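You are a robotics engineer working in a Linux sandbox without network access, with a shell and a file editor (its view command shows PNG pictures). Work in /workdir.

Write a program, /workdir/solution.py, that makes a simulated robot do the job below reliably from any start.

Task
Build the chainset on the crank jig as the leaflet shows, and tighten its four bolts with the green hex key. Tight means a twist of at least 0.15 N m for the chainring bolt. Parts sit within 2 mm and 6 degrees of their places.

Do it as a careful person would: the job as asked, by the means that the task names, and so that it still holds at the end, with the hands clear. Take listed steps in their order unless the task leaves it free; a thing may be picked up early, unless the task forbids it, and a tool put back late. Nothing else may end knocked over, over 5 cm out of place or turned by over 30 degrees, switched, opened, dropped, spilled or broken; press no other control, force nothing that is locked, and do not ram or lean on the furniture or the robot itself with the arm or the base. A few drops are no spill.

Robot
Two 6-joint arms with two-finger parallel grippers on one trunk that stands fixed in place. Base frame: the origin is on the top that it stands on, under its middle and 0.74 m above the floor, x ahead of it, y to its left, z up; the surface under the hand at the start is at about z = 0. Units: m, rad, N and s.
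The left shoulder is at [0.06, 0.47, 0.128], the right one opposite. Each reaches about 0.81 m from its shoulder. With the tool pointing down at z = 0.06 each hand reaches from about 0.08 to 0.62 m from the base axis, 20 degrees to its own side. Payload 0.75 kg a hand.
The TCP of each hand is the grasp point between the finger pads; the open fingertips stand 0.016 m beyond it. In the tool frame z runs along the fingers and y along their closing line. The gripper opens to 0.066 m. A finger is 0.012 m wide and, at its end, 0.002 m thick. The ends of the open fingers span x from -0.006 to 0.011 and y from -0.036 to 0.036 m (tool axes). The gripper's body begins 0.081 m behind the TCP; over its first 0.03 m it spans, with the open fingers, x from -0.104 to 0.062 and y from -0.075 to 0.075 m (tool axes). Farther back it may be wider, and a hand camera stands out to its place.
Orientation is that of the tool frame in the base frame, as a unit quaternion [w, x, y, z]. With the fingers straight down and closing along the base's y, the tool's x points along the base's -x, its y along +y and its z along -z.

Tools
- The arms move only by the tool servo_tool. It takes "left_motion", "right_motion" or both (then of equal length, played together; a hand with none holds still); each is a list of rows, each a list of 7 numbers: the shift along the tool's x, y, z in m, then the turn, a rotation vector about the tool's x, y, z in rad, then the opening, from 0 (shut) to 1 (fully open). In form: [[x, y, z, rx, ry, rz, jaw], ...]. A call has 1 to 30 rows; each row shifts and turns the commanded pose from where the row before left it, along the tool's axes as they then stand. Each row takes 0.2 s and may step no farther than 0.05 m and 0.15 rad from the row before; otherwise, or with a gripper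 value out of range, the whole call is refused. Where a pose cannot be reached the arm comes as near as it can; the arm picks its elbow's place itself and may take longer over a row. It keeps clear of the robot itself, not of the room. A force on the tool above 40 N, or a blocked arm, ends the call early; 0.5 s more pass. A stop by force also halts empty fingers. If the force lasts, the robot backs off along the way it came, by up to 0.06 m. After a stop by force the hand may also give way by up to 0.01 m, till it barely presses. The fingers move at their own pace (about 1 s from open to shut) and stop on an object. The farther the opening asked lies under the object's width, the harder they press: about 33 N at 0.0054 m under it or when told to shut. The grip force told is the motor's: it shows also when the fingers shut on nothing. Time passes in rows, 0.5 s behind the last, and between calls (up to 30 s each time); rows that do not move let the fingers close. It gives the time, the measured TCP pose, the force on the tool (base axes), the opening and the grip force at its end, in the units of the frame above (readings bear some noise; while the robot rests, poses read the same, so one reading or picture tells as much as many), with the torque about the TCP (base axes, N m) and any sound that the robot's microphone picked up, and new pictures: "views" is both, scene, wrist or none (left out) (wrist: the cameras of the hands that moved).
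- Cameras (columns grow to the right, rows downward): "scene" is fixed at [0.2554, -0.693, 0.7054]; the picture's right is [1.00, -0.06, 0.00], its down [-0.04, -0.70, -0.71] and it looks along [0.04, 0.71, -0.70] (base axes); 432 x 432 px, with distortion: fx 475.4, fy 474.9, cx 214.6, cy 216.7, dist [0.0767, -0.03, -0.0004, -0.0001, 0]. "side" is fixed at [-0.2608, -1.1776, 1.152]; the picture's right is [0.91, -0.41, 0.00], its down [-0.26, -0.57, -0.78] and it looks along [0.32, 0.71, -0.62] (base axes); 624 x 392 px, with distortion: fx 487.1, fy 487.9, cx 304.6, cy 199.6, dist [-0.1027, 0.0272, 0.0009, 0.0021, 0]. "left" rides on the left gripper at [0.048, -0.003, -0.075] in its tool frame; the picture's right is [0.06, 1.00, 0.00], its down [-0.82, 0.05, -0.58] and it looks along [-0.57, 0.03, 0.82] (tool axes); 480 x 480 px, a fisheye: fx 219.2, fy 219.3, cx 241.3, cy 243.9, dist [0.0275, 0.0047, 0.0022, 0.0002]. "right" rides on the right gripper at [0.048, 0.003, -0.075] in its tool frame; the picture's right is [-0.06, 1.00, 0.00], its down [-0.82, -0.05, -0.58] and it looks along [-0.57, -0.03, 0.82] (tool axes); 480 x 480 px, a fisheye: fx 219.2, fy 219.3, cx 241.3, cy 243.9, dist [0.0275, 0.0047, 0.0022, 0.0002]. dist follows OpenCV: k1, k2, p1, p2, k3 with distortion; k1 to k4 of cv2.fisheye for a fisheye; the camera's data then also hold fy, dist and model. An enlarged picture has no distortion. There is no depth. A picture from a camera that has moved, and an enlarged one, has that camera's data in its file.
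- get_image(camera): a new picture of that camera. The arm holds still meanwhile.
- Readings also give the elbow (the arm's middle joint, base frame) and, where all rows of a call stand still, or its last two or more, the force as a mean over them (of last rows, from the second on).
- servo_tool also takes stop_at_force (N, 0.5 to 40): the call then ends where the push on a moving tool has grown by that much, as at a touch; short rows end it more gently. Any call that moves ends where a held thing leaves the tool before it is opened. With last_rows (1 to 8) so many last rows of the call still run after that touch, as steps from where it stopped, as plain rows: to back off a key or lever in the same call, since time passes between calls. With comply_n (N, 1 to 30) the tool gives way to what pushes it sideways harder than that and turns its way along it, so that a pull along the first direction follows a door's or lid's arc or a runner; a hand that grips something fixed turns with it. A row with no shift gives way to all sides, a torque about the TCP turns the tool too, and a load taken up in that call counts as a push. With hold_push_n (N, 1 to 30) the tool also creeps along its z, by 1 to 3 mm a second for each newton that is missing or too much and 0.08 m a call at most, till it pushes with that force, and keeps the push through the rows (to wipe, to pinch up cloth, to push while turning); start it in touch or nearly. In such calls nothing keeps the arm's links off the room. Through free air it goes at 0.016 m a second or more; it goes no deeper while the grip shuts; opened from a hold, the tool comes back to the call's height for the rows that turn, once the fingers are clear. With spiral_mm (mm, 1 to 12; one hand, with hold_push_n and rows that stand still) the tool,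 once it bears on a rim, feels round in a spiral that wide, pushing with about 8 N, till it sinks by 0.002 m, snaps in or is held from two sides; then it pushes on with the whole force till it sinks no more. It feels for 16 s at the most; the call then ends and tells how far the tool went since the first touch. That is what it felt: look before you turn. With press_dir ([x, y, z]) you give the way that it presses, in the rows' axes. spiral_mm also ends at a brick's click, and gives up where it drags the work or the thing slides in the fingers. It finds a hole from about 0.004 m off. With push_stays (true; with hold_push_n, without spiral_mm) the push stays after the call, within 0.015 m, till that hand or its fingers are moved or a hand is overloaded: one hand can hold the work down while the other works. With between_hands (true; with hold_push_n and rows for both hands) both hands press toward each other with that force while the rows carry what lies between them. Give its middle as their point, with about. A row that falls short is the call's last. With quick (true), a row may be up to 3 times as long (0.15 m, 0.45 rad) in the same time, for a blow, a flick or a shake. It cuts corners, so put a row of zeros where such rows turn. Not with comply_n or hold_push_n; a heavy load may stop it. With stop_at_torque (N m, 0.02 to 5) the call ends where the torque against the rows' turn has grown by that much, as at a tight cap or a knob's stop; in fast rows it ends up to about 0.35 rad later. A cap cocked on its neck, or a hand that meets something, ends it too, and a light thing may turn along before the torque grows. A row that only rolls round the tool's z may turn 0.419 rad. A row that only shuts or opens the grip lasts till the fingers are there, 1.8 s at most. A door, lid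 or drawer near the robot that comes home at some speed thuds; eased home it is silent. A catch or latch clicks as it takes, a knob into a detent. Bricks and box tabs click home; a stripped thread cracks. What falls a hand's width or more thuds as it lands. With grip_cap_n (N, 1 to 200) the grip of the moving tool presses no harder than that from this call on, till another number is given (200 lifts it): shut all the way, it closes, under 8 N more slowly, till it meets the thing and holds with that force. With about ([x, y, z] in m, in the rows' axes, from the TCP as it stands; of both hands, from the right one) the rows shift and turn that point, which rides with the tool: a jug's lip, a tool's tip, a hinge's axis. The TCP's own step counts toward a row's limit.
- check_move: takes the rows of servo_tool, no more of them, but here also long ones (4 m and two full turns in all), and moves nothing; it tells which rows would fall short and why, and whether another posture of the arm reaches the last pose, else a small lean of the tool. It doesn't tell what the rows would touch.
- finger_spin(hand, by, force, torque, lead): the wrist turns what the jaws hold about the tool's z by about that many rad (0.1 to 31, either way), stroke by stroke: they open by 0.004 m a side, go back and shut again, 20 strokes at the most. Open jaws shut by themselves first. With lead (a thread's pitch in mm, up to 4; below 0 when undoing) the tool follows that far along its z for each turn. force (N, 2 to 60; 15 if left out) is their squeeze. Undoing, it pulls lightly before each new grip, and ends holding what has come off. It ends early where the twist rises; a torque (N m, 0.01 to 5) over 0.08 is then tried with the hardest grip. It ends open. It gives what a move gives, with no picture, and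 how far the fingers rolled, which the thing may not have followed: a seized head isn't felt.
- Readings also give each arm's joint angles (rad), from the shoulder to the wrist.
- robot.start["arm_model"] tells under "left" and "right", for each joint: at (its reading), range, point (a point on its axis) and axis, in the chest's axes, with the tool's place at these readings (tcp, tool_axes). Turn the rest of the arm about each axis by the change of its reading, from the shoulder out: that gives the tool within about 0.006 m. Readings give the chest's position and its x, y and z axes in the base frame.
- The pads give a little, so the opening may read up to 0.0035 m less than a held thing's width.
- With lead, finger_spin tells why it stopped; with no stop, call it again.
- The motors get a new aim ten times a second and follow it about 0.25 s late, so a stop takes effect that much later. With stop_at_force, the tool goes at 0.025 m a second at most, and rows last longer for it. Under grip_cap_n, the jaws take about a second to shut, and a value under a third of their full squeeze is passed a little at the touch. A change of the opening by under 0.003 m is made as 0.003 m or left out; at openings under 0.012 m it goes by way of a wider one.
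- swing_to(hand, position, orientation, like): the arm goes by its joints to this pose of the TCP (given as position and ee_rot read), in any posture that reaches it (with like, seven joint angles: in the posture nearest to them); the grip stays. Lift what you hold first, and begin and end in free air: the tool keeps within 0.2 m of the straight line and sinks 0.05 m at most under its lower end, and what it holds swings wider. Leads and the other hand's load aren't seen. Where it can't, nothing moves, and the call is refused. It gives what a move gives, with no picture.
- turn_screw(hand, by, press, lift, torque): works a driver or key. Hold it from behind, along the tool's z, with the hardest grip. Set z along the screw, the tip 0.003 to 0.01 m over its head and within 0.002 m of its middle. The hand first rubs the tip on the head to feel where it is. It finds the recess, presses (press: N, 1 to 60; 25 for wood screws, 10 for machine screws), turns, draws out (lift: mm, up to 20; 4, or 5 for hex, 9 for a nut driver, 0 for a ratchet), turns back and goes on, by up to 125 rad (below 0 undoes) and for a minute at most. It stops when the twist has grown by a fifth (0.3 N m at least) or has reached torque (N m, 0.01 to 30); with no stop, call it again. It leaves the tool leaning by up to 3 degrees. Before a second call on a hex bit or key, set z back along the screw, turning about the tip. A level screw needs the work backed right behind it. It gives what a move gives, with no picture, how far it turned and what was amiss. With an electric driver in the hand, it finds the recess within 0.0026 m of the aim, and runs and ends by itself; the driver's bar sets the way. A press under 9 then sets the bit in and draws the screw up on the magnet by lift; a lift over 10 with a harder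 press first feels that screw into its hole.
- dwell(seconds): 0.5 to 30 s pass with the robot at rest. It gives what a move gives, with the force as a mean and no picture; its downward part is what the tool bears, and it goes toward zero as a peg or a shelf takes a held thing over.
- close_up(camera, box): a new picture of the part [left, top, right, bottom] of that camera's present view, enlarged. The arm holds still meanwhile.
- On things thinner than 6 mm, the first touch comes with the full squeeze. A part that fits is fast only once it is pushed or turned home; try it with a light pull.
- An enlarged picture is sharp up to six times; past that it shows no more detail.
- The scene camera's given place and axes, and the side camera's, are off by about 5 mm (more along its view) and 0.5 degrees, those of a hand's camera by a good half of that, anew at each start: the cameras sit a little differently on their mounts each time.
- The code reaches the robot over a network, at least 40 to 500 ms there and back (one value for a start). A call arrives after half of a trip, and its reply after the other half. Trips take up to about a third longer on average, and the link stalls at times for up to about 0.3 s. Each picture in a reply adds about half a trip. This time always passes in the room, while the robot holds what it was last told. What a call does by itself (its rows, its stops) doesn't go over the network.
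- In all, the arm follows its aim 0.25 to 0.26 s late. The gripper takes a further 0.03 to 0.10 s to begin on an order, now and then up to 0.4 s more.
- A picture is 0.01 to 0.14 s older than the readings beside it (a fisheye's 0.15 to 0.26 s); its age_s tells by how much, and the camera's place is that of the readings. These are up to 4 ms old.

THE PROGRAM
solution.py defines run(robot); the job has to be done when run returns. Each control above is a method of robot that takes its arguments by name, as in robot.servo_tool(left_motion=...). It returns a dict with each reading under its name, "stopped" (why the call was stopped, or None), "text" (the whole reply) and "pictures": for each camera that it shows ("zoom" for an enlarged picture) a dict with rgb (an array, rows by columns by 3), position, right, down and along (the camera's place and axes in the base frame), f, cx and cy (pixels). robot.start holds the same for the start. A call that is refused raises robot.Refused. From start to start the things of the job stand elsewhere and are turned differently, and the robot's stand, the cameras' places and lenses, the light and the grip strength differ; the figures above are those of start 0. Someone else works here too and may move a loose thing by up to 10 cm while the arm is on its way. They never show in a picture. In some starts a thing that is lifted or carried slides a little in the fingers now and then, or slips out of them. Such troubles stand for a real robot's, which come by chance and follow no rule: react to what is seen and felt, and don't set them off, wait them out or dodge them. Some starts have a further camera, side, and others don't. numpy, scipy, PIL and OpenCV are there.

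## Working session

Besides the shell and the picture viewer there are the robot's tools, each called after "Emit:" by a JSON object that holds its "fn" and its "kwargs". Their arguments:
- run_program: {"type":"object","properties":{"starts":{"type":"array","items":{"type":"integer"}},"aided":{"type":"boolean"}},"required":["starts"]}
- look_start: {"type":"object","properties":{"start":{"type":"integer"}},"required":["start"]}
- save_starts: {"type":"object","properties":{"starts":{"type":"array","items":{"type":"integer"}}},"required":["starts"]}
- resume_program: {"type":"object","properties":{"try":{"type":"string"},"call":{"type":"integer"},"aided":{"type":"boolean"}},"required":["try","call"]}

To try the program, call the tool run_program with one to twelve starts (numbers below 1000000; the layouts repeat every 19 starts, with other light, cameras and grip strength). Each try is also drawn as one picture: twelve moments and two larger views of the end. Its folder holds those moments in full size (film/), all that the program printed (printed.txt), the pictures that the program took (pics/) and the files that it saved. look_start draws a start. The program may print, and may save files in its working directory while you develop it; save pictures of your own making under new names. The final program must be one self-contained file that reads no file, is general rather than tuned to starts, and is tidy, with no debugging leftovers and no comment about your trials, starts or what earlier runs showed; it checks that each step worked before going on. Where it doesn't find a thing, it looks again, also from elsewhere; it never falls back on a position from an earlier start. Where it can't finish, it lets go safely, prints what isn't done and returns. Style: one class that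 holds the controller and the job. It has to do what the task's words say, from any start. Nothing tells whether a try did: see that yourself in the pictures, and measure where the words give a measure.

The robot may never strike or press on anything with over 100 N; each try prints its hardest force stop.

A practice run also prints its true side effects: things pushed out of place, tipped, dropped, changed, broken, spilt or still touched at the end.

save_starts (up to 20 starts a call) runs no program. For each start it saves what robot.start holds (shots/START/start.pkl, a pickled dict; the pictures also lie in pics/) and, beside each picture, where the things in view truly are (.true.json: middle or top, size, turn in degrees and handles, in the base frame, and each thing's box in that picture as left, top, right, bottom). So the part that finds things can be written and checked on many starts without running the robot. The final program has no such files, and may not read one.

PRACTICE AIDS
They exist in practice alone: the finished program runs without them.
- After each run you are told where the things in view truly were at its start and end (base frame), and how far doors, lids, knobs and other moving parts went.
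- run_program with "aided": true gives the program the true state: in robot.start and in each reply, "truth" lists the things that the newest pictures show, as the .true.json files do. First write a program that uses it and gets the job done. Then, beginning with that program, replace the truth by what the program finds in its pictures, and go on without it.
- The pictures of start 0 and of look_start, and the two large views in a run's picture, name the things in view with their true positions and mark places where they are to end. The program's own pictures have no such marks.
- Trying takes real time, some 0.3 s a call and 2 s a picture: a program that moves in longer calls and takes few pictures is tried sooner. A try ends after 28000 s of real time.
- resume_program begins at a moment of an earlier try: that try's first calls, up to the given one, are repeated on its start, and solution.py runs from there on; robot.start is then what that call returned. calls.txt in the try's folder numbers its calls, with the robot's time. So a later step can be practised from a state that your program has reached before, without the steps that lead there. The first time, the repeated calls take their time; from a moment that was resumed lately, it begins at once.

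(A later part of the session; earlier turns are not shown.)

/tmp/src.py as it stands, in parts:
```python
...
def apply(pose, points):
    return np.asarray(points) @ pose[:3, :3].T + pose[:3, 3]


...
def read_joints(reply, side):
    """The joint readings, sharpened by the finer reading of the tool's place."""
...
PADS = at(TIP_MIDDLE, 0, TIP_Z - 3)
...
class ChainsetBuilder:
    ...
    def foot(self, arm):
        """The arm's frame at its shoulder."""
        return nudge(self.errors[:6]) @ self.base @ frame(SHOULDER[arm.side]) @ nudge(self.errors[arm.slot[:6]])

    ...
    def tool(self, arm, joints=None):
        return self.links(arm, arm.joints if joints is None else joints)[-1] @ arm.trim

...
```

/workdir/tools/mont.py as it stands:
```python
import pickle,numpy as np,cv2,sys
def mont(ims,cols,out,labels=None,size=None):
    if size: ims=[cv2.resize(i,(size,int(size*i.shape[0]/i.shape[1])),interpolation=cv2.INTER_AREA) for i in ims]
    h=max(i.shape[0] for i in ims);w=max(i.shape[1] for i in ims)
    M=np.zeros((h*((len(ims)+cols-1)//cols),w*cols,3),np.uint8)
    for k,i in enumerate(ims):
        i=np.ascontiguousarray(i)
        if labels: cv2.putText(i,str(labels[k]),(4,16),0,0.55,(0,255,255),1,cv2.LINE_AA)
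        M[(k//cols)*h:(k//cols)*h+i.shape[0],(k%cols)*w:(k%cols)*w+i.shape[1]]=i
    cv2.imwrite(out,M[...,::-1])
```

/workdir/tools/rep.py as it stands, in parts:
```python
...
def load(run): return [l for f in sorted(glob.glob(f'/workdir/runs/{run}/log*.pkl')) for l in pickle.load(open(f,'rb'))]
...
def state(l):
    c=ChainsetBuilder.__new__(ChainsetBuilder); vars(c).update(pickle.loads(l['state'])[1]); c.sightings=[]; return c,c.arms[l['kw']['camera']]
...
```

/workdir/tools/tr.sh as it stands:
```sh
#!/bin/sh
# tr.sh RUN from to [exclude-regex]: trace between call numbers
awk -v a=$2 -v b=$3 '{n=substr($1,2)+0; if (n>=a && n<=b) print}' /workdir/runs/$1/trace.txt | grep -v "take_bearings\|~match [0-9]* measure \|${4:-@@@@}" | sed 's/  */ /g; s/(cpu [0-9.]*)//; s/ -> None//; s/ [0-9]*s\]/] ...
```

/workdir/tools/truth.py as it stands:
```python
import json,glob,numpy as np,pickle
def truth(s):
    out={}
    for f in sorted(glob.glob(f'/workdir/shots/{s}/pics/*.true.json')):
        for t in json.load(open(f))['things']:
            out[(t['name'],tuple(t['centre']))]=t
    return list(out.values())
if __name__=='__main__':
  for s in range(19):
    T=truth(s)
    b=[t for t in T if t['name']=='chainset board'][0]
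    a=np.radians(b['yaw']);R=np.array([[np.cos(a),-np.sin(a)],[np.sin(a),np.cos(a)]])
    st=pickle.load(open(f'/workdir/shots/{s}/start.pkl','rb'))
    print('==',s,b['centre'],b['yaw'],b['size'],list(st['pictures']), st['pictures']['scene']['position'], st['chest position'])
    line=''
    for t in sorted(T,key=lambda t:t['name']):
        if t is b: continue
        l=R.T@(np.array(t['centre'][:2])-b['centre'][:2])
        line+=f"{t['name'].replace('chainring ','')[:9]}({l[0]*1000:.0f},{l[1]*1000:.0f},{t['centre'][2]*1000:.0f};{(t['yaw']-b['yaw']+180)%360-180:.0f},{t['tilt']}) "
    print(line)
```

```bash
cd /workdir; cat src/j_job.py src/z_run.py; cat tools/exp_all.py; cat tools/log.py; cat /tmp/p.py; cat tools/ed.py
```

```text
    # ------------------------------------------------------------ the job

    def swing_aside(self):
        for side, arm in self.arms.items():
            turn = np.roll(Rotation.from_matrix(PARKED[side][:3, :3]).as_quat(), 1)
            self.note(self.robot.swing_to(hand=side, position=(PARKED[side][:3, 3] / 1000).tolist(), orientation=turn.tolist()))
            arm.command = PARKED[side]

    def get_ready(self):
        """Finds the board, and learns how each arm's readings err."""
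        pictures = self.robot.start['pictures']
        if not self.find_board(pictures):
            self.swing_aside()
            pictures = {name: self.robot.get_image(camera=name)['pictures'][name] for name in pictures}
            if not self.find_board(pictures):
                raise RuntimeError('the board is not to be seen')
        for side, arm in self.arms.items():
            self.take_bearings(arm, view_of(pictures[side]))
        self.swing_aside()
        for side, spots in (('left', ((-200, 0), (-60, 40), (-60, -70))), ('right', ((120, 0), (200, 40), (250, -60)))):
            arm = self.arms[side]
            self.park(self.other(arm))
            arm.jaw, studied = 40, 0
            for spot, roll, lean in zip(spots, (1.4, 0, -1.4), (0.1, 0.4, 0.2)):
                outward = np.r_[unit(spot - self.foot(arm)[:2, 3]), 0]
                poses = [self.upright(arm, np.r_[spot, 150] - back * outward, roll, lean) for back in (0, 40, -40, 80, 120, 160, 200)]
                self.travel(arm, max(poses, key=lambda pose: min(self.ease(arm, pose), 0.1)))
                self.take_bearings(arm, self.photo(arm, self.camera(arm)[:3, 3] * (1, 1, 0), 150))
                studied += studied < 2 and self.study_fingers(arm)

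    def find_bolts(self):
        """Looks for the bolts; one that is hidden as yet is looked for again when its turn comes."""
        self.search([name for name in BOLTS if name not in self.places])
        return True

    def check_work(self):
        """Looks from above whether the chainset still sits down on its jig."""
        self.seated.discard('crank')
        return self.check_seat(self.hover(apply(JIG_HUB, MIDDLES['crank']), 230), 'crank', JIG_HUB)

    def steps(self):
        """The job in its order: what a step does, its method, and the method's arguments."""
        return [('finding the bolts', self.find_bolts),
                *[(f'laying {name} clear of the jig', self.clear_away, name) for name in BOLTS],
                *[(f'fitting {name}', self.advance, name, seats_of(kind_of(name), post)) for name, post in ORDER],
                *[(f'starting {name}', self.start_bolt, name) for name in BOLTS],
                *[(f'tightening {name}', self.tighten, name) for name in BOLTS],
                ('putting the key back', self.put_key_back),
                ('checking the chainset', self.check_work)]

    def stand_clear(self):
        """Sets down whatever is still held, and takes both hands away."""
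        for arm in sorted(self.arms.values(), key=lambda arm: bool(arm.held)):
            if arm.held:
                self.lay_down(arm, [])
            self.park(arm)
        return True

    def build(self):
        to_do = self.steps()
        try:
            self.get_ready()
            try:
                while to_do:
                    self.persist(*to_do[0][1:])
                    to_do.pop(0)
            finally:
                self.persist(self.stand_clear)
            print('The chainset is built and its four bolts are tight.')
        except (RuntimeError, self.robot.Refused) as trouble:
            print(f'Gave up, as {trouble}. Not done:', ', '.join(step[0] for step in to_do) or 'parking the hands')


def run(robot):
    ChainsetBuilder(robot).build()
def body(robot):
    ChainsetBuilder(robot).build()
# ---- development logging (not part of the final program)
import pickle, time, traceback, sys, os
np.set_printoptions(precision=2, suppress=True, linewidth=200)
LOG, CALLS, LINES, OWNER, DEPTH, CHUNK, CLOCK = [], [0], [], [], [0], [0], [0.0]
D6 = np.repeat([1, 1 / DEG], 3)
def state_of(c, skip):
    state = {k: v for k, v in vars(c).items() if k not in skip}; keep = [(a.lens.rgb, a.lens.slopes) for a in c.arms.values()]
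    for a in c.arms.values(): a.lens.rgb = a.lens.slopes = None
    out = pickle.dumps((CALLS[0], state))
    for a, k in zip(c.arms.values(), keep): a.lens.rgb, a.lens.slopes = k
    return out
_note = ChainsetBuilder.note
def note(self, r): OWNER[:] = [self]; return _note(self, r)
ChainsetBuilder.note = note
def short(x):
    if isinstance(x, (float, np.floating)): return '%.2f' % x
    if isinstance(x, np.ndarray) and x.shape == (4, 4):
        return '<%.1f %.1f %.1f y%.0f t%.1f>' % (*x[:3, 3], bearing(x[:, 0] if abs(x[2, 2]) > .7 else x[:, 2]) / DEG, np.arccos(np.clip(x[2, 2], -1, 1)) / DEG)
    if isinstance(x, Record):
        if hasattr(x, 'side'): return x.side
        if hasattr(x, 'rgb'): return 'pic%d' % x.n
        if hasattr(x, 'number'): return 'pick(%s %s cost %.2f w%.0f gap%.1f tool%s)' % (x.arm.side, x.name, x.cost, x.width, x.gap, short(x.tool))
        if hasattr(x, 'seat'): return 'place(%.2f %s drop %s)' % (x.cost, short(x.seat), x.drop)
    if isinstance(x, dict): return '{}'
    if isinstance(x, np.ndarray) and x.size > 12: return 'arr'
    if isinstance(x, (list, tuple)): return '(' + ' '.join(short(v) for v in x[:(6 if len(x) <= 6 and not (x and isinstance(x[0], tuple)) else 1)]) + (' ..%d' % len(x) if len(x) > 6 else '') + ')'
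    return str(x)
def say(*a):
    LINES.append(f'[{CALLS[0]} {CLOCK[0]:.0f}s] ' + ' ' * DEPTH[0] + ' '.join(short(x) for x in a))
def callers(n=4):
    f = sys._getframe(2); out = []
    while f and len(out) < n:
        if f.f_code.co_name not in ('<listcomp>', '<genexpr>', 'call', 'wrapped'): out.append(f.f_code.co_name)
        f = f.f_back
    return '<'.join(out)
class Spy:
    def __init__(s, robot): s.robot = robot; s.start = robot.start; s.Refused = robot.Refused; s.last = robot.start
    def __getattr__(s, name):
        def call(**kw):
            r = getattr(s.robot, name)(**kw); CALLS[0] += 1
            e = dict(kind=name, n=CALLS[0], by=callers(6), kw={k: v for k, v in kw.items() if 'motion' not in k}, r={k: v for k, v in r.items() if k != 'pictures'})
            for k, p in (r.get('pictures') or {}).items():
                if OWNER: e['state'] = state_of(OWNER[0], ('robot', 'sightings'))
                p['n'] = CALLS[0]
                e['pic'] = {**p, 'rgb': cv2.imencode('.jpg', np.asarray(p['rgb'])[..., ::-1], [1, 96, cv2.IMWRITE_JPEG_SAMPLING_FACTOR, cv2.IMWRITE_JPEG_SAMPLING_FACTOR_444])[1]}
            if 'left_position' in r: s.last = r
            CLOCK[0] = r.get('clock', CLOCK[0])
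            if r.get('stopped'): say('HALT', name, r['stopped'], e['by'])
            LOG.append(e)
            if len(LOG) > 600: dump()
            return r
        return call
_view_of, _match = view_of, match
def view_of(p):
    v = _view_of(p); v.n = p.get('n', 0); return v
def match(view, pieces, screens, pivot, prior, *a, **k):
    m = _match(view, pieces, screens, pivot, prior, *a, **k)
    slim = lambda ps: [(p.name, p.pose, getattr(p.shape, 'opening', None)) for p in ps]
    LOG.append(dict(kind='match', n=view.n, by=callers(), pieces=slim(pieces), screens=slim(screens), pivot=pivot, prior=prior, m=vars(m)))
    say('~match', view.n, callers(1), pieces[0].name if len(pieces) == 1 else len(pieces), 'score', float(m.score), 'n', m.count, 'strain', float(m.strain), m.step * D6)
    return m
_shade = finger_shade
def finger_shade(opening, *a):
    p = _shade(opening, *a); p.shape.opening = opening; return p
def traced(name, after=None):
    f = getattr(ChainsetBuilder, name)
    def wrapped(self, *a, **k):
        n0, t0 = CALLS[0], time.process_time()
        if after is None: say('>' + name, *a, *k.values())
        DEPTH[0] += 1
        try: out = f(self, *a, **k)
        except RuntimeError as e:
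            if not hasattr(e, 'told'): e.told = 1; say('MISHAP', e, 'in', name)
            raise
        finally: DEPTH[0] -= 1
        if after is None and out is not None: say('=' + name, out)
        elif after is True: say(name, *a, *k.values(), '->', out, '(cpu %.1f)' % (time.process_time() - t0))
        elif after: after(self, out, CALLS[0] - n0, *a, **k)
        return out
    setattr(ChainsetBuilder, name, wrapped)
for n in 'search take approach thread fit_on lay_down let_go recover hand_over start_bolt tighten clear_away'.split(): traced(n)
for n in 'plan identify measure check_seat check_load check_height hover find_board travel'.split(): traced(n, True)
traced('stand_by', lambda s, out, n, arm, p: say('stand_by', arm, arm.watching, s.camera(arm)[:3, 3] - p))
traced('measure_grip', lambda s, out, n, arm, w, v: say('grip', w.side, arm.held, six_of(arm.grip) * D6))
traced('twist', lambda s, out, n, arm, by, *a: say('twist', by, 'torque', arm.torque, 'roll', arm.joints[5], s.tool(arm)))
traced('settle', lambda s, out, n, arm, goal, point, *a, **k: say('settle', arm.side, out, n, apply(s.tool(arm), point) - apply(goal, point)))
traced('sink', lambda s, out, n, arm, goal, *a, **k: say('sink', arm.side, n, (s.tool(arm) - goal)[:3, 3], 'F', s.robot.last[arm.side + '_contact_force']))
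traced('set_jaw', lambda s, out, n, arm, o: say('jaw', arm.side, o, '->', arm.opening, 'F', s.robot.last[arm.side + '_grip_force']))
_steer = ChainsetBuilder.steer
def steer(self, arm, path, rest=1, free=True, **k):
    q0, d0 = arm.joints, arm.droop
    _steer(self, arm, path, rest, free, **k)
    LOG.append(dict(kind='steer', n=CALLS[0], side=arm.side, by=callers(1), q0=q0, goal=path[-1], q=arm.joints, aim=backward(arm.side, arm.command), droop=d0, lag=arm.lag, free=free, held=arm.held, len=len(path)))
ChainsetBuilder.steer = steer
def checkpoint(c, tag):
    open(f'ck_{CALLS[0]:04d}.pkl', 'wb').write(state_of(c, ('robot',))); say('CHECKPOINT', tag)
_persist = ChainsetBuilder.persist
def persist(self, step, *args):
    self.step_no = getattr(self, 'step_no', -1) + 1
    checkpoint(self, '%d %s' % (self.step_no, ([s[0] for s in self.steps()] + ['end'] * 9)[self.step_no])); return _persist(self, step, *args)
ChainsetBuilder.persist = persist
def restore(robot, pattern):
    import glob
    off = lambda state: max(np.abs(a.joints - read_joints(robot.start, h)).max() for h, a in state['arms'].items())
    f, (n, state) = min([(f, pickle.load(open(f, 'rb'))) for f in glob.glob(pattern)], key=lambda t: off(t[1][1]))
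    c = ChainsetBuilder.__new__(ChainsetBuilder); vars(c).update(state); c.robot = robot; CALLS[0] = n; say('RESTORED', f, 1e3 * off(state))
    c.note(robot.start); return c
def carry_on(c, count=99):
    first = c.step_no; c.step_no -= 1
    try:
        for s in c.steps()[first:first + count]: c.persist(*s[1:])
    finally: c.persist(c.stand_clear)
def dump():
    pickle.dump(LOG, open('log%02d.pkl' % CHUNK[0], 'wb')); CHUNK[0] += 1; LOG.clear(); open('trace.txt', 'w').write('\n'.join(LINES) + '\n')
def run(robot):
    t0 = time.time()
    try: body(Spy(robot))
    except Exception: traceback.print_exc(limit=-3); LINES.append(traceback.format_exc())
    dump(); print('real %.0f cpu %.0f mishaps %d' % (time.time() - t0, time.process_time(), sum('MISHAP' in l for l in LINES)))
exec(open('/workdir/tools/rep.py').read())
L=load('025_start16'); l=[l for l in L if l['kind']=='close_up' and l['n']==580][0]; c,arm=state(l); pickle.dump(l,open('/tmp/l16.pkl','wb'))
g=c.ground(['bolt1']); P=c.picks('bolt1',g); S=c.stopovers('bolt1',seats_of('bolt',1),g)
print(len(P),len(S),sum(s[1]<9 for s in S))
seen=set()
for k,p in enumerate(P):
    lean=round(np.arccos(-p.tool[2,2])/DEG)*np.sign(p.tool[2,0])
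    if lean not in seen:
        seen.add(lean); print(k,lean,p.cost,c.placing(p.arm,p.grip,p.width,S,(0,),g).cost,six_of(p.grip))
import re,collections
print(collections.Counter(m for r in glob.glob('runs/025*') for l in load(r[5:]) if 'r' in l for m in re.findall(r'(?i)[^\n]*(?:sound|crack|thud|click)[^\n]*',l['r'].get('text',''))))
def sub(f,a,b,n=1):
    s=open(f).read(); assert s.count(a)>=1,(f,a); open(f,'w').write(s.replace(a,b) if n==0 else s.replace(a,b,n))
def cut(f,a,b,new):
    s=open(f).read(); i=s.index(a); j=s.index(b,i) if b else len(s); open(f,'w').write(s[:i]+new+s[j:])
A,B,C,D,E,F,G,H,I,J=[f'/workdir/src/{n}.py' for n in 'a_geom b_parts c_vision d_arm e_core f_look g_move h_handle i_bolts j_job'.split()]
```

```bash
cd /workdir; cat src/c_vision.py; cat tools/rep.py; cat tools/dry.py
```

```text
# ---------------------------------------------------------------- pictures

def view_of(picture):
    """A picture with its lens, the place that it is read to have, and its colour gradients."""
    pose = np.eye(4)
    axes = np.stack([picture[k] for k in ('right', 'down', 'along')], 1)
    pose[:3, :3] = Rotation.from_matrix(axes).as_matrix()
    pose[:3, 3] = np.array(picture['position']) * 1000
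    rgb = np.asarray(picture['rgb'])
    smooth = cv2.GaussianBlur(rgb.astype(np.float32), (0, 0), 1.0)
    light = cv2.blur(cv2.dilate(smooth, np.ones((7, 7))), (3, 3)) + np.float32(0.2 * np.percentile(smooth, 75) + 6)
    slopes = [cv2.Scharr(smooth, cv2.CV_32F, *order, scale=1 / 32) / light for order in ((1, 0), (0, 1))]
    grain = np.percentile(np.sqrt((slopes[0] ** 2 + slopes[1] ** 2).mean(2)), 35)
    return Record(rgb=rgb, read=pose, slopes=slopes, faint=0.006 + 2.0 * grain,
                  size=np.array(rgb.shape[1::-1]), centre=np.array([picture['cx'], picture['cy']]),
                  f=np.array([picture['f'], picture.get('fy', picture['f'])]),
                  lens=picture.get('model'), dist=picture.get('dist'))


def project(view, points):
    """Pixels of points given in the camera's frame."""
    if view.lens == 'fisheye':
        off = norm(points[..., :2]) + 1e-9
        angle = np.arctan2(off, points[..., 2])
        bent = angle * np.polyval([*view.dist[3::-1], 1], angle ** 2)
        return view.centre + view.f * points[..., :2] * (bent / off)[..., None]
    flat = points[..., :2] / np.maximum(points[..., 2:], 1e-3)
    if view.lens == 'radial':
        r2 = np.minimum(np.sum(flat ** 2, -1, keepdims=True), 1.0)
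        flat = flat * (1 + view.dist[0] * r2 + view.dist[1] * r2 ** 2)
    return view.centre + view.f * flat


def in_picture(view, points, margin=3):
    pixels = project(view, points)
    ahead = points[..., 2] > (0.45 if view.lens == 'fisheye' else 0.1) * norm(points)
    return ahead & np.all((pixels > margin) & (pixels < view.size - 1 - margin), -1)


def lookup(image, pixels):
    maps = np.asarray(pixels, np.float32)
    return cv2.remap(image, maps[..., 0], maps[..., 1], cv2.INTER_LINEAR, borderMode=cv2.BORDER_CONSTANT)


def piece(name, pose):
    """A named part at a pose; a number at the name's end tells parts of one kind apart."""
    return Record(name=name, shape=SHAPES[kind_of(name)], pose=pose)


def outline(name, pose):
    return apply(pose, SHAPES[kind_of(name)].samples[::4, :3])


def shifted(pieces, motion):
    return [Record(name=p.name, shape=p.shape, pose=motion @ p.pose) for p in pieces]


def hidden_by(pieces, points, margin=0.0):
    """Which points the pieces hide; all in the camera's frame."""
    hidden = np.zeros(len(points), bool)
    for p in pieces:
        back = inv(p.pose)
        hidden[~hidden] = blocked(p.shape, back[:3, 3], apply(back, (points - margin * unit(points))[~hidden]))
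    return hidden


def seen_edges(view, pieces, screens):
    """Point, tangent, weight and piece's number of the edge samples in sight; all in the camera's frame."""
    rows = [np.zeros((0, 8))]
    for k, p in enumerate(pieces):
        samples = edge_samples(p.shape, inv(p.pose)[:3, 3], view.f[0])
        samples = samples[in_picture(view, apply(p.pose, samples[:, :3]))]
        samples = samples[~hidden_by([p], apply(p.pose, samples[:, 6:9]))]
        others = [other for other in pieces + screens if other is not p]
        samples = samples[~hidden_by(others, apply(p.pose, samples[:, 6:9]), 1.2)]
        rows.append(np.c_[apply(p.pose, samples[:, :3]), samples[:, 3:6] @ p.pose[:3, :3].T, samples[:, 9],
                          np.full(len(samples), k)])
    return np.vstack(rows)


def edge_pixels(view, edges, motion, x):
    """Pixels and normals of edge samples moved by `motion(x)`, and the pixels' derivatives by x."""
    pixels = project(view, apply(motion(x), edges[:, :3]))
    tangents = unit(project(view, apply(motion(x), edges[:, :3] + 0.01 * edges[:, 3:6])) - pixels)
    slopes = [(project(view, apply(motion(x + 1e-3 * step), edges[:, :3])) - pixels) / 1e-3 for step in np.eye(6)]
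    return pixels, np.c_[tangents[:, 1], -tangents[:, 0]], np.stack(slopes, -1), edges[:, 6]


def edge_peaks(view, pixels, normals, reach):
    """Offsets along each normal at which the picture has an edge, and how clear each is (0 to 1)."""
    steps = np.arange(-reach - 1, reach + 2)
    tangents = np.c_[-normals[:, 1], normals[:, 0]]
    line = pixels[:, None] + steps[None, :, None] * normals[:, None]
    gx, gy = (sum(lookup(slope, line + side * tangents[:, None]) for side in (-1.2, 0, 1.2)) / 3
              for slope in view.slopes)
    across, along = (np.sqrt(((gx * v[:, :1, None] + gy * v[:, 1:, None]) ** 2).mean(2)) for v in (normals, tangents))
    before, here, after = across[:, :-2], across[:, 1:-1], across[:, 2:]
    offsets = steps[1:-1] + np.clip(0.5 * (after - before) / np.maximum(2 * here - before - after, 1e-9), -0.5, 0.5)
    clear = here ** 2 / (here ** 2 + view.faint ** 2 + 6 * along[:, 1:-1] ** 2)
    return offsets, np.where((here >= before) & (here > after), clear ** 2, 0)


def rough_fits(view, pixels, normals, slopes, weights, count):
    """Best few values of the unknowns (unit normal priors) by a coarse-to-fine search."""
    pick = np.linspace(0, len(pixels) - 1, min(len(pixels), 260)).astype(int)
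    pixels, normals, slopes, weights = pixels[pick], normals[pick], slopes[pick], weights[pick]
    _, spread, modes = np.linalg.svd(slopes.reshape(-1, slopes.shape[2]) / np.sqrt(len(pick)), full_matrices=False)
    moves = slopes @ modes.T
    gx, gy = view.slopes
    xx, yy, xy = (gx * gx).mean(2), (gy * gy).mean(2), (gx * gy).mean(2)
    field = np.dstack([xx - yy, 2 * xy]) / (xx + yy + 4 * view.faint ** 2)[..., None]
    doubled = np.c_[normals[:, 0] ** 2 - normals[:, 1] ** 2, 2 * normals[:, 0] * normals[:, 1]]
    doubled *= (weights / weights.sum())[:, None]
    step = 2.0
    while np.prod(2 * np.floor(3 * spread / step) + 1) > 6000:
        step *= 1.25
    spans = [np.arange(-n, n + 1) * step / s for s, n in zip(spread + 1e-9, np.floor(3 * spread / step))]
    tries = np.array(list(itertools.product(*spans)))
    while True:
        tries = tries[norm(tries) < 4.5]
        blurred = cv2.GaussianBlur(field.astype(np.float32), (0, 0), 0.5 * step)
        spots = pixels + np.einsum('nij,tj->tni', moves, tries, optimize=True)
        scores = np.einsum('tni,ni->t', lookup(blurred, spots), doubled)
        order = np.argsort(-scores * np.exp(-0.012 * np.sum(tries ** 2, 1)))[:400]
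        best = []
        for k in order:
            if len(best) < 14 and all(norm((tries[k] - b) * spread) > 1.2 * step for b in best):
                best.append(tries[k])
        if step <= 2.0:
            return [b @ modes for b in best[:count]]
        step = max(step / 1.8, 2.0)
        spans = [[-step / s, 0, step / s] if 3 * s > step and k < 5 else [0] for k, s in enumerate(spread)]
        tries = (np.array(best)[:, None] + np.array(list(itertools.product(*spans)))).reshape(-1, len(spread))


def polish(view, pixels, normals, slopes, weights, x, widths):
    """Draws edge samples, linearised at `x`, to the picture's edges."""
    rows = np.einsum('ni,nij->nj', normals, slopes)
    offsets, clear = edge_peaks(view, pixels, normals, int(2.5 * widths[0]) + 2)
    share = weights / (1 + weights.sum() / 120)
    guess = x
    for width in widths:
        near = clear * np.exp(-0.5 * ((offsets - (rows @ (guess - x))[:, None]) / width) ** 2)
        total = near.sum(1)
        aim = (near * offsets).sum(1) / (total + 1e-12)
        trust = share * total / (total + 0.15) / (0.35 * width + 0.25) ** 2
        information = rows.T @ (rows * trust[:, None]) + np.eye(len(x))
        guess = np.linalg.solve(information, rows.T @ (trust * (aim + rows @ x)))
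    near = clear * np.exp(-0.5 * ((offsets - (rows @ (guess - x))[:, None]) / 1.2) ** 2)
    return guess, information, near.max(1)


def match(view, pieces, screens, pivot, prior):
    """Moves the pieces, as one body, till their edges lie on the picture's.

    Poses are in the camera's frame; `prior` is the covariance of the shift and turn in the pivot's frame.
    The result holds that step, its covariance, the motion, and the share of the edges that were met.
    """
    root = np.linalg.cholesky(prior)

    def motion(x):
        return pivot @ nudge(root @ x) @ inv(pivot)

    x = np.zeros(6)
    for stage, widths in enumerate(((3, 2.5, 2, 1.6, 1.3), (2, 1.6, 1.3, 1, 1), (1.2, 1, 0.8, 0.8, 0.8))):
        edges = seen_edges(view, shifted(pieces, motion(x)), screens)
        if len(edges) < 12:
            return Record(step=np.zeros(6), cov=prior, motion=np.eye(4), score=0.0, count=0, strain=0.0, scores={})
        back = inv(motion(x))
        edges[:, :3], edges[:, 3:6] = apply(back, edges[:, :3]), edges[:, 3:6] @ back[:3, :3].T
        starts = [x] if stage else rough_fits(view, *edge_pixels(view, edges, motion, x), 6) + [x]
        trials = [polish(view, *edge_pixels(view, edges, motion, start), start, widths) for start in starts]
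        x, information, hits = max(trials, key=lambda t: (t[2] @ edges[:, 6]) * np.exp(-0.004 * t[0] @ t[0]))
    owned = {p.name: edges[:, 7] == k for k, p in enumerate(pieces)}
    return Record(step=root @ x, cov=root @ np.linalg.inv(information) @ root.T, motion=motion(x), count=len(edges),
                  score=np.average(hits, weights=edges[:, 6]), strain=norm(x),
                  scores={name: hits[own].mean() for name, own in owned.items() if own.sum() > 10})


def evidence(found, prior):
    """What a match tells apart from its prior: a step, and a cautious covariance."""
    firmness = np.linalg.inv(found.cov) - 0.97 * np.linalg.inv(prior)
    return np.linalg.solve(firmness, np.linalg.solve(found.cov, found.step)), 4 * np.linalg.inv(firmness)


def edge_field(view, pixels, shown):
    """Across which way (as a doubled angle) the colours change, in a picture that is laid out on a grid."""
    spacing = np.median(norm(np.array(np.gradient(pixels, axis=(0, 1)))).min(0)[shown])
    tones = np.log(lookup(cv2.GaussianBlur(view.rgb.astype(np.float32), (0, 0), max(0.8, 0.45 * spacing)), pixels) + 12)
    tones = 3 * tones - 2 * tones.mean(2, keepdims=True)
    east, north = (cv2.Scharr(tones, cv2.CV_32F, *order, scale=1 / 32) for order in ((1, 0), (0, 1)))
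    clear = cv2.erode(shown.astype(np.float32), np.ones((5, 5))) / ((east ** 2 + north ** 2).mean(2) + 0.015 ** 2)
    return [cv2.GaussianBlur(part.mean(2) * clear, (0, 0), 0.6) for part in (east ** 2 - north ** 2, 2 * east * north)]


def edge_pattern(pieces, sight, focal, cell):
    """The edge field that pieces about the origin would leave on the plane z = 0 when seen from `sight`."""
    rows = []
    for p in pieces:
        eye, streaks = apply(inv(p.pose), sight), p.shape.streaks
        streaks = streaks[unit(streaks * (1, 1, 0)) @ unit(eye) > 0.4]
        samples = edge_samples(p.shape, eye, focal)
        samples = samples[~blocked(p.shape, eye, samples[:, 6:9])]
        rows += [np.c_[apply(p.pose, streaks), np.tile([*p.pose[:3, 2], 0.4], (len(streaks), 1))],
                 np.c_[apply(p.pose, samples[:, :3]), samples[:, 3:6] @ p.pose[:3, :3].T, np.ones(len(samples))]]
    rows = np.vstack(rows)
    spots, tangents = ((v - v[:, 2:] * sight / sight[2])[:, :2] for v in (rows[:, :3], rows[:, 3:6]))
    spots = np.rint(spots / cell).astype(int)
    half = np.abs(spots).max()
    pattern = np.zeros((2 * half + 1, 2 * half + 1, 2), np.float32)
    pattern[spots[:, 1] + half, spots[:, 0] + half] = -polar(rows[:, 6], 2 * bearing(tangents.T))
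    return pattern / norm(pattern).sum()


def level_grid(middle, span, cell):
    ticks = np.arange(-span, span + cell, cell)
    return np.dstack([*np.meshgrid(ticks, ticks), np.zeros((len(ticks),) * 2)]) + middle


def sweep(view, camera, pieces, screens, grid, poses, count):
    """Likely places of a group of pieces that has one of the poses, shifted to anywhere on a level grid.

    `camera` and the screens are in the grid's frame. Gives the best few (score, pose).
    """
    seen = apply(inv(camera), grid)
    middle, cell, coarse = grid.mean((0, 1)), grid[0, 1, 0] - grid[0, 0, 0], seen[::2, ::2]
    covered = hidden_by(shifted(screens, inv(camera)), coarse.reshape(-1, 3)).reshape(coarse.shape[:2])
    shown = in_picture(view, seen) & (cv2.resize(covered.astype(np.uint8), seen.shape[:2]) == 0)
    if not shown.any():
        return []
    field, peaks = edge_field(view, project(view, seen), shown), []
    for pose in poses:
        pattern = edge_pattern(shifted(pieces, at(z=-middle[2]) @ pose), camera[:3, 3] - middle, view.f[0], cell)
        scores = sum(cv2.filter2D(field[k], -1, pattern[..., k], borderType=cv2.BORDER_CONSTANT) for k in (0, 1))
        tops = np.argwhere((scores == cv2.dilate(scores, np.ones((7, 7)))) & (scores > 0.5 * scores.max()))
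        tops = sorted(tops, key=lambda top: -scores[top[0], top[1]])[:count]
        peaks += [(scores[row, col], at(*grid[row, col, :2]) @ pose) for row, col in tops]
    best = []
    for score, pose in sorted(peaks, key=lambda peak: -peak[0]):
        if len(best) < count and all(norm((pose - other)[:2, 3]) > 8 * cell for _, other in best):
            best.append((score, pose))
    return best


def specks(view, seen, heights, shown):
    """Small things that stand out from the surface that they lie on, as (row, column), the clearest first.

    `seen` is a level grid of points on the bench's surfaces (in the camera's frame), of which `shown` are in sight.
    """
    colours = np.log(lookup(cv2.GaussianBlur(view.rgb.astype(np.float32), (0, 0), 1), project(view, seen)) + 12)
    scores = np.zeros(heights.shape, np.float32)
    for level in np.unique(heights[shown]):
        own = cv2.erode((shown & (heights == level)).astype(np.float32), np.ones((3, 3)), iterations=2)
        if own.sum() < 150:
            continue

        def around(values, weights, width):
            blurred = cv2.GaussianBlur(np.dstack([values, np.ones_like(own)]) * weights[..., None], (0, 0), width)
            return blurred[..., :-1] / (blurred[..., -1:] + 1e-5)

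        odd = np.zeros_like(own)
        for _ in range(2):
            change = colours - around(colours, own * (1.02 - odd) ** 2, 7)
            light = change.mean(2)
            odd = (norm(change - light[..., None]) / 0.06) ** 2 + np.where(light > 0, light / 0.15, light / 0.6) ** 2
            odd = own * odd / (1 + odd)
        scores += own * (odd - around(odd, own, 10)[..., 0])
    scores = cv2.GaussianBlur(scores, (0, 0), 2.5)
    tops = np.argwhere((scores == cv2.dilate(scores, np.ones((15, 15)))) & (scores > 0.14))
    return sorted(tops, key=lambda top: -scores[top[0], top[1]])


# replays controller states stored beside the pictures of a run
exec(open('/workdir/tools/sim.py').read())
from mont import mont
def load(run): return [l for f in sorted(glob.glob(f'/workdir/runs/{run}/log*.pkl')) for l in pickle.load(open(f,'rb'))]
def pic_view(l): return view_of({**l['pic'],'rgb':np.ascontiguousarray(cv2.imdecode(l['pic']['rgb'],1)[...,::-1])})
def state(l):
    c=ChainsetBuilder.__new__(ChainsetBuilder); vars(c).update(pickle.loads(l['state'])[1]); c.sightings=[]; return c,c.arms[l['kw']['camera']]
def bolts_of(s):
    T=truth(s%19); b=[t for t in T if t['name']=='chainset board'][0]; B=inv(at(b['centre'][0]*1e3,b['centre'][1]*1e3,0,b['yaw']*DEG))
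    return [(apply(B,np.array(t['centre'])*1e3),t['yaw']-b['yaw'],t['tilt']) for t in T if 'bolt' in t['name']]
def overlay(view,pieces,screens=[],scale=2,color=(0,255,0),im=None):
    s=seen_edges(view,pieces,screens)
    if im is None: im=cv2.resize(view.rgb,None,fx=scale,fy=scale,interpolation=cv2.INTER_CUBIC)
    for u in (project(view,s[:,:3])+.5)*scale-.5: cv2.circle(im,tuple(np.rint(u*16).astype(int)),int(10*scale//2+4),color,-1,cv2.LINE_AA,4)
    return im
def sheet(ims,c,name='ov'):
    ims=list(ims)
    while len(ims)%c: ims.append(np.zeros_like(ims[0]))
    cv2.imwrite(f'/workdir/pics/{name}.png',np.vstack([np.hstack(ims[i:i+c]) for i in range(0,len(ims),c)])[...,::-1])
def label(im,t,s=.45):
    im=np.ascontiguousarray(im); cv2.putText(im,t,(3,14),0,s,(0,0,0),3,cv2.LINE_AA); cv2.putText(im,t,(3,14),0,s,(255,255,0),1,cv2.LINE_AA); return im
def true_of(l,word):
    T=l['r'].get('truth') or []; b=[t for t in T if t['name']=='chainset board']
    if b: true_of.B=inv(at(b[0]['centre'][0]*1e3,b[0]['centre'][1]*1e3,0,b[0]['yaw']*DEG)); true_of.y=b[0]['yaw']
    return [(apply(true_of.B,np.array(t['centre'])*1e3),(t['yaw']-true_of.y+180)%360-180,t.get('tilt')) for t in T if word in t['name']]
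# kinematic dry run with perfect senses
exec(open('/workdir/tools/rep.py').read())
def lead(j,w): return np.zeros(6)
K=ChainsetBuilder
K.note=lambda s,r: r
_init=K.__init__
def init(s,robot):
    _init(s,robot)
    for h,a in s.arms.items(): a.joints=read_joints(robot.start,h); a.opening=66; a.torque=0; a.width=None
K.__init__=init
WARN=[]
def segs(c,arm):
    L=[l[:3,3] for l in c.links(arm,arm.joints)]; P=[L[1],L[2],L[3],L[3]+(L[6]-L[3])*.5]
    return np.vstack([np.linspace(a,b,12) for a,b in zip(P,P[1:])])
def play(c,arm,aims,rest=1):
    arm.watching=False; g=c.ground(['key'] if any(a.held=='key' for a in c.arms.values()) else [])[0]; by=callers(7); CALLS[0]+=1; CLOCK[0]+=.9+.2*(rest+len(aims)); worst={}
    for q in aims:
        if np.abs(q-arm.joints).max()>.45: worst['jump']=-np.abs(q-arm.joints).max()
        arm.joints=np.array(q); t=c.tool(arm); o=c.other(arm)
        for k,v in dict(body=headroom(g,apply(t,HAND_POINTS))-3,fing=headroom(g,apply(t,finger_points(round(max(arm.opening,arm.jaw)))))+(7.5 if 'thread' in by or 'start_bolt' in by and arm.jaw<11 and not arm.held else 1),
            hands=hands_apart(t,c.tool(o))-(3 if 'hand_over' in by else 35),links=cdist(segs(c,arm),np.vstack([segs(c,o),apply(c.tool(o),HAND_POINTS)])).min()-80,
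            mast=norm(segs(c,arm)[:,:2]-c.base[:2,3]).min()-70,lee=leeway(arm.side,arm.joints),linkg=headroom(g,segs(c,arm)[12:])-35).items():
            if v<0: worst[k]=min(worst.get(k,0),v)
    arm.command=forward(arm.side,arm.joints)
    if not arm.held: arm.opening=arm.jaw
    if arm.jaw<11: arm.opening=(arm.width or 13)-1
    if worst: say('WARN',arm.side,str({k:round(float(v),2) for k,v in worst.items()}),by); WARN.append(LINES[-1])
K.play=play
_pinch=K.pinch
def pinch(c,p): p.arm.width=p.width; _pinch(c,p)
K.pinch=pinch
def photo(c,arm,points,pad):
    s=c.sees(arm,c.tool(arm),np.atleast_2d(points),30).mean()
    if s<.25: say('WARN blind',arm.side,float(s),callers(5)); WARN.append(LINES[-1])
K.photo=photo
K.take_bearings=K.measure_grip=lambda *a,**k:None
K.study_fingers=K.find_board=lambda *a:True
K.measure=lambda c,arm,v,name,guess,spread:(guess,1.)
K.identify=lambda c,arm,v,name,p,span:(c.places[name],1.)
def search(c,names):
    for n in names:
        p=c.truebolts.pop() if c.truebolts else at(*c.lost[n][:2],12,1.)@RESTS[kind_of(n)][0][0]; c.hover(apply(p,MIDDLES['bolt']),280); c.hover(apply(p,MIDDLES['bolt']),190); c.places[n]=p
    return True
K.search=search
def swing(c):
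    for h,a in c.arms.items(): a.joints=backward(h,PARKED[h]); a.command=PARKED[h]
K.swing_aside=swing
_twist=K.twist
def twist(c,arm,by,point=(0,0,0)):
    _twist(c,arm,by,point)
    if arm.held: arm.torque=max(0,arm.torque+by*.5) if by>0 else 0
    elif by>0:
        n=min(c.seated&set(BOLTS),key=lambda n:norm((c.places[n]-c.tool(arm))[:2,3])); c.places[n]=at(z=-by*PITCH/2/np.pi)@c.places[n]
K.twist=twist
exec(open('/workdir/tools/log.py').read())
def checkpoint(c,tag): say('CHECKPOINT',tag)
def true_poses(s,rng=None):
    out=[]
    for p,yaw,tilt in bolts_of(s):
        lv=12 if p[2]>14 else 0
        out.append(at(*p[:2],lv,rng.uniform(0,6.28))@RESTS['bolt'][2 if tilt>150 else 1 if tilt<80 else 0][0])
    while len(out)<4: out.append(at(140+30*len(out),-20,12,1.)@RESTS['bolt'][0][0])
    return out
if __name__=='__main__':
  import collections
  for s in map(int,sys.argv[1:]):
    LINES.clear(); WARN.clear(); LOG.clear(); CALLS[0]=0; CLOCK[0]=0; DEPTH[0]=0; t=time.time()
    c=offline(s%19); c.robot.last=collections.defaultdict(float); c.robot.Refused=KeyboardInterrupt; c.truebolts=true_poses(s,np.random.default_rng(s))
    try: c.build()
    except Exception: traceback.print_exc(limit=-4)
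    open(f'/tmp/dry{s}.txt','w').write('\n'.join(LINES)); print('==',s,'calls',CALLS[0],'clock %.0f cpu %.0f'%(CLOCK[0],time.time()-t),'laydowns',sum('>lay_down' in l for l in LINES))
    for l in ([l for l in LINES if 'MISHAP' in l][:3]+WARN[:6]): print('   ',' '.join(l.split())[:200])
    print('    warns',len(WARN),flush=True)
```

```bash
cd /workdir; grep -n -B12 -A3 "HALT" runs/025_start12/trace.txt | cut -c1-190; echo; grep -h " sink " runs/025_*/trace.txt | awk '{print $NF}' | tr -d ')' | sort -n | awk '{a[NR]=$1} END{print a[1],a[int(NR*.05)],a[int(NR*.5)],a[int(NR*.9)],a[int(NR*.97)],a[int(NR*.99)],a[NR]}'; grep -h MISHAP runs/025_*/trace.txt | cut -c1-150; cat tools/sim.py
```

```text
736-[366 680s]  >take pick(right bolt0 cost 2.76 w13 gap2.5 tool<316.5 -152.0 29.1 y29 t165.0>)
737-[367 686s]   travel left <-390.1 -7.6 218.6 y-84 t179.9> -> None (cpu 0.1)
738-[369 694s]   travel right <316.5 -152.0 71.1 y29 t165.0> -> None (cpu 0.1)
739-[370 694s]   ~match 370 take_bearings 12 score 0.69 n 78 strain 2.34 [-0.29  0.76  0.04  0.49  0.24  0.03]
740-[370 694s]     ~match 370 measure bolt0 score 0.47 n 166 strain 1.63 [-0.19  0.31  0.4   0.07  0.11 -1.19]
741-[370 694s]    measure right pic370 bolt0 <333.9 -142.5 18.5 y-150 t90.0> (0.40 0.40 0.20 0.02 0.02 0.06) -> (<333.8 -142.4 18.9 y-151 t89.9> 0.47) (cpu 0.0)
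742-[370 694s]   identify right pic370 bolt0 [ 324.46 -147.62   18.54] 7.50 -> (<333.8 -142.4 18.9 y-151 t89.9> 0.46) (cpu 0.6)
743-[372 696s]   ~match 372 take_bearings 12 score 0.60 n 67 strain 1.03 [-0.62 -0.02 -0.25 -0.09  0.06  0.09]
744-[372 696s]     ~match 372 measure bolt0 score 0.47 n 164 strain 1.14 [ 0.01  0.22  0.25 -0.08 -0.29 -1.22]
745-[372 696s]    measure right pic372 bolt0 <333.7 -142.4 18.5 y-150 t90.0> (0.40 0.40 0.20 0.02 0.02 0.06) -> (<333.8 -142.4 18.8 y-151 t90.2> 0.47) (cpu 0.0)
746-[372 696s]   identify right pic372 bolt0 [ 324.19 -147.67   18.9 ] 1.75 -> (<333.8 -142.4 18.8 y-151 t90.2> 0.44) (cpu 0.5)
747-[374 700s]   settle right True 1 [-5.03  1.72  9.01]
748:[377 705s]    HALT servo_tool stopped in row 5 (right hand): the force on the tool passed its limit at 44 N (the readings are from after the stop); the commanded pose is now the measured
749-[377 705s]    MISHAP the right arm did not finish a move in sink
750-[377 705s] >recover
751-[380 709s] >start_bolt bolt0

-3.40 -1.60 1.80 4.80 8.30 12.10 15.50
[377 705s]    MISHAP the right arm did not finish a move in sink
[621 1206s]   MISHAP bolt1 is no longer where it was in take
[741 1438s]   MISHAP key has moved in take
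# offline controller for planning checks
import sys,pickle,time,glob
sys.path.insert(0,'/workdir/tools')
from truth import truth
open('/tmp/src.py','w').write(_s:=''.join(open(f).read() for f in sorted(glob.glob('/workdir/src/[a-y]_*.py')))); exec(compile(_s,'/tmp/src.py','exec'))
np.set_printoptions(precision=2,suppress=True,linewidth=200)
def offline(s):
    c=ChainsetBuilder(Record(start=pickle.load(open(f'/workdir/shots/{s}/start.pkl','rb'))))
    b=[t for t in truth(s) if t['name']=='chainset board'][0]; c.base=inv(at(b['centre'][0]*1e3,b['centre'][1]*1e3,0,b['yaw']*DEG))
    c.tb=np.array([apply(c.base,np.array(t['centre'])*1e3) for t in truth(s) if 'bolt' in t['name']])
    return c
def stacked(c):
    c.places['crank']=JIG_HUB
    for n in RIMS: c.places[n]=JIG_HUB@at(z=STACK[n])
    for k in range(4): c.places[f'spacer{k}']=JIG_HUB@at(*POSTS[k],STACK['spacer'])
```

```bash
cd /workdir; export OMP_NUM_THREADS=1; cat > /tmp/q.py <<'E'
exec(open('/workdir/tools/rep.py').read())
L=load('025_start12')
c,arm=state([l for l in L if l['kind']=='close_up' and l['n']==372][0])
for l in L:
    if 370<=l['n']<=395 and l['kind']=='servo_tool':
        r=l['r']; q=read_joints(r,'right'); t=c.tool(arm,q)
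        print(l['n'],l['by'][:30],r['right_contact_force'],apply(t,PADS[:3,3]),q)
    if 370<=l['n']<=378 and l['kind']=='steer': print('   droop',l['droop']*1e3,'goal-q',(l['goal']-l['q'])*1e3,'aim-q',(l['aim']-l['q'])*1e3)
print(c.foot(arm)[:3,3],c.places['bolt0'])
E
python3 /tmp/q.py; tools/tr.sh 025_start12 380 400 match | cut -c1-170
```

```text
371 play<steer<steer<slide<pinch<t [1.0, 0.2, 2.0] [ 321.31 -148.55   34.72] [ 1.18 -0.2   2.47 -0.16  1.03 -0.62]
   droop [-4.94  0.19 -3.13  1.82  3.    0.63] goal-q [ 0.37  1.87  1.12  1.35 -0.44 -0.12] aim-q [-2.28  3.21 -0.05  0.15 -1.93  2.74]
373 play<steer<steer<slide<pinch<t [0.4, 0.7, 2.0] [ 321.5  -148.91   27.66] [ 1.18 -0.18  2.48 -0.16  1.   -0.62]
   droop [-4.81  0.84 -2.73  2.3   2.84  0.58] goal-q [-2.22  4.03 -1.64  0.88  0.38 -4.19] aim-q [-9.35  6.17 -2.31  3.18 -1.31 -1.38]
374 play<steer<steer<settle<pinch< [0.5, 3.5, -0.6] [ 316.48 -146.9    27.21] [ 1.18 -0.2   2.49 -0.17  0.96 -0.61]
   droop [-5.58  2.26 -3.31  2.3   2.97 -0.88] goal-q [ 0.18 -5.24  3.89  1.4  -2.45 -0.01] aim-q [ -5.4  -29.04   2.48   0.8   -3.97   0.91]
375 play<steer<steer<sink<pinch<ta [-5.8, -7.5, 31.7] [ 316.68 -145.78   25.83] [ 1.18 -0.18  2.48 -0.17  0.97 -0.6 ]
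   droop [-5.58  0.42 -1.95  2.78  2.12 -0.89] goal-q [ 1.67 32.22  8.33  3.5  -7.51 -2.71] aim-q [-3.92 34.77  0.38  6.29 -5.4  -3.6 ]
376 play<steer<steer<sink<pinch<ta [-8.7, -7.5, 37.9] [ 316.59 -145.7    25.81] [ 1.18 -0.17  2.48 -0.17  0.98 -0.6 ]
   droop [-5.58  7.42 -1.95  2.78  2.12 -0.89] goal-q [ -2.62  31.48   8.27   1.57 -11.27  -7.43] aim-q [-8.2  42.99  0.32  4.36 -9.16 -8.32]
377 play<steer<steer<sink<pinch<ta [-3.8, -2.2, 13.3] [ 316.41 -145.71   26.27] [ 1.19 -0.16  2.46 -0.17  1.   -0.58]
378 play<recover<persist<persist<b [-3.3, -1.7, 12.6] [ 316.43 -145.7    26.27] [ 1.19 -0.16  2.46 -0.17  1.   -0.58]
379 play<recover<persist<persist<b [-2.1, -1.6, 12.6] [ 316.43 -145.7    26.27] [ 1.19 -0.16  2.46 -0.17  1.   -0.58]
380 play<steer<steer<slide<recover [0.1, 1.0, -3.6] [ 314.64 -144.35   50.76] [ 1.18 -0.22  2.42 -0.16  1.09 -0.62]
381 play<steer<steer<travel<take<a [-1.0, -3.5, -0.1] [ 318.96 -148.08   61.48] [ 1.31 -0.08  2.32 -0.26  1.31 -0.48]
383 play<steer<steer<slide<pinch<t [0.0, 0.7, 1.5] [ 317.8  -148.72   33.95] [ 1.3  -0.    2.35 -0.25  1.22 -0.42]
385 play<steer<steer<slide<pinch<t [-0.1, -0.4, 2.6] [ 319.29 -148.43   29.94] [ 1.3   0.    2.36 -0.26  1.19 -0.42]
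386 play<steer<steer<settle<pinch< [0.0, 2.8, -2.1] [ 315.94 -147.59   31.24] [ 1.3  -0.03  2.37 -0.26  1.16 -0.41]
387 play<steer<steer<settle<pinch< [0.4, -1.8, 1.7] [ 315.65 -147.74   29.18] [ 1.3  -0.02  2.38 -0.26  1.16 -0.41]
388 play<steer<steer<sink<pinch<ta [0.0, -1.0, 2.6] [ 320.93 -148.11   19.1 ] [ 1.3   0.03  2.37 -0.26  1.15 -0.41]
389 play<set_jaw<pinch<take<advanc [-0.1, -1.7, 0.9] [ 321.08 -148.1    18.86] [ 1.3   0.03  2.38 -0.26  1.15 -0.41]
390 play<steer<steer<slide<take<ad [-0.1, 0.5, -3.7] [ 320.22 -147.53   45.57] [ 1.3  -0.04  2.34 -0.25  1.25 -0.45]
392 play<steer<steer<travel<approa [-0.8, 0.0, 1.7] [ -6.54 -48.19  95.66] [ 0.75  0.78  1.1   1.08  1.55 -1.89]
394 play<steer<steer<slide<fit_on< [-4.7, -4.6, 0.3] [ -8.41 -48.3   90.38] [ 0.76  0.8   1.07  1.07  1.56 -1.88]
395 play<steer<steer<travel<stand_ [-4.9, -3.7, 0.4] [ -8.41 -48.3   90.38] [ 0.76  0.8   1.07  1.07  1.56 -1.88]
[ 493.2  -243.1   127.19] [[  -0.      0.48   -0.88  333.83]
 [   0.     -0.88   -0.48 -142.37]
 [  -1.     -0.      0.     18.89]
 [   0.      0.      0.      1.  ]]
[380] >start_bolt bolt0
[380] plan bolt0 ((<-8.1 -48.1 69.0 y0 t0.0> 0) ..36) 4 -> pick(right bolt0 cost 3.45 w13 gap2.5 tool<312.8 -153.9 29.6 y29 t150.0>) 
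[380] >take pick(right bolt0 cost 3.45 w13 gap2.5 tool<312.8 -153.9 29.6 y29 t150.0>)
[381] travel right <312.8 -153.9 71.6 y29 t150.0> 
[382] measure right pic382 bolt0 <334.3 -142.0 18.5 y-150 t90.0> (0.40 0.40 0.20 0.02 0.02 0.06) -> (<334.2 -142.4 18.1 y-153 t88.7> 0.46) 
[382] identify right pic382 bolt0 [ 324.19 -147.71 18.75] 7.50 -> (<334.2 -142.4 18.1 y-153 t88.7> 0.57) 
[384] measure right pic384 bolt0 <334.2 -141.9 18.5 y-150 t90.0> (0.40 0.40 0.20 0.02 0.02 0.06) -> (<334.2 -142.4 18.0 y-153 t88.8> 0.42) 
[384] identify right pic384 bolt0 [ 324.34 -147.29 18.35] 1.75 -> (<334.2 -142.4 18.0 y-153 t88.8> 0.52) 
[387] settle right True 2 [-4.52 0.8 8.67]
[388] sink right 1 [ 0.78 0.46 -0.65] F (0.00 -1.00 2.60)
[389] jaw right 0 -> 11.80 F 31.90
[391] grip right bolt0 [ 15.02 -0.07 19.95 -0.27 -121.09 -0.52]
[391] check_load right <333.5 -141.8 44.4 y-153 t88.6> -> <333.4 -141.8 44.4 y-153 t88.7> 
[391] =start_bolt False
[391] >start_bolt bolt0
[391] >fit_on right ((<-8.1 -48.1 69.0 y0 t0.0> 0) ..36)
[391] >approach right ((<-8.1 -48.1 69.0 y0 t0.0> 0) ..36) (0) 16
[392] travel right <-3.6 -40.0 108.2 y-120 t121.1> 
[393] grip right bolt0 [ 15.41 -0.27 20.21 -0.86 -120.9 -1.5 ]
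[393] check_load right <-8.1 -48.1 71.0 y-120 t0.0> -> <-6.3 -49.3 80.5 y-120 t0.5> 
[393] =approach place(0.10 <-8.1 -48.1 69.0 y-120 t0.0> drop 0)
[396] travel left <-110.0 -135.0 117.0 y91 t119.8> 
[396] stand_by left True [-103.88 -123.89 116.36]
[397] grip right bolt0 [ 15.36 -0.24 20.28 -1.02 -120.77 -1.72]
[398] grip left bolt0 [ 15.04 -0.04 20.86 -1.07 -120.82 -1.65]
[398] check_load right <-8.1 -48.1 71.0 y-120 t0.0> -> <-8.5 -50.0 75.1 y-120 t0.3> 
[398] >thread right <-8.1 -48.1 71.0 y-120 t0.0> 0.90 0.01
[399] settle right True 1 [0.07 0.24 3.91]
```

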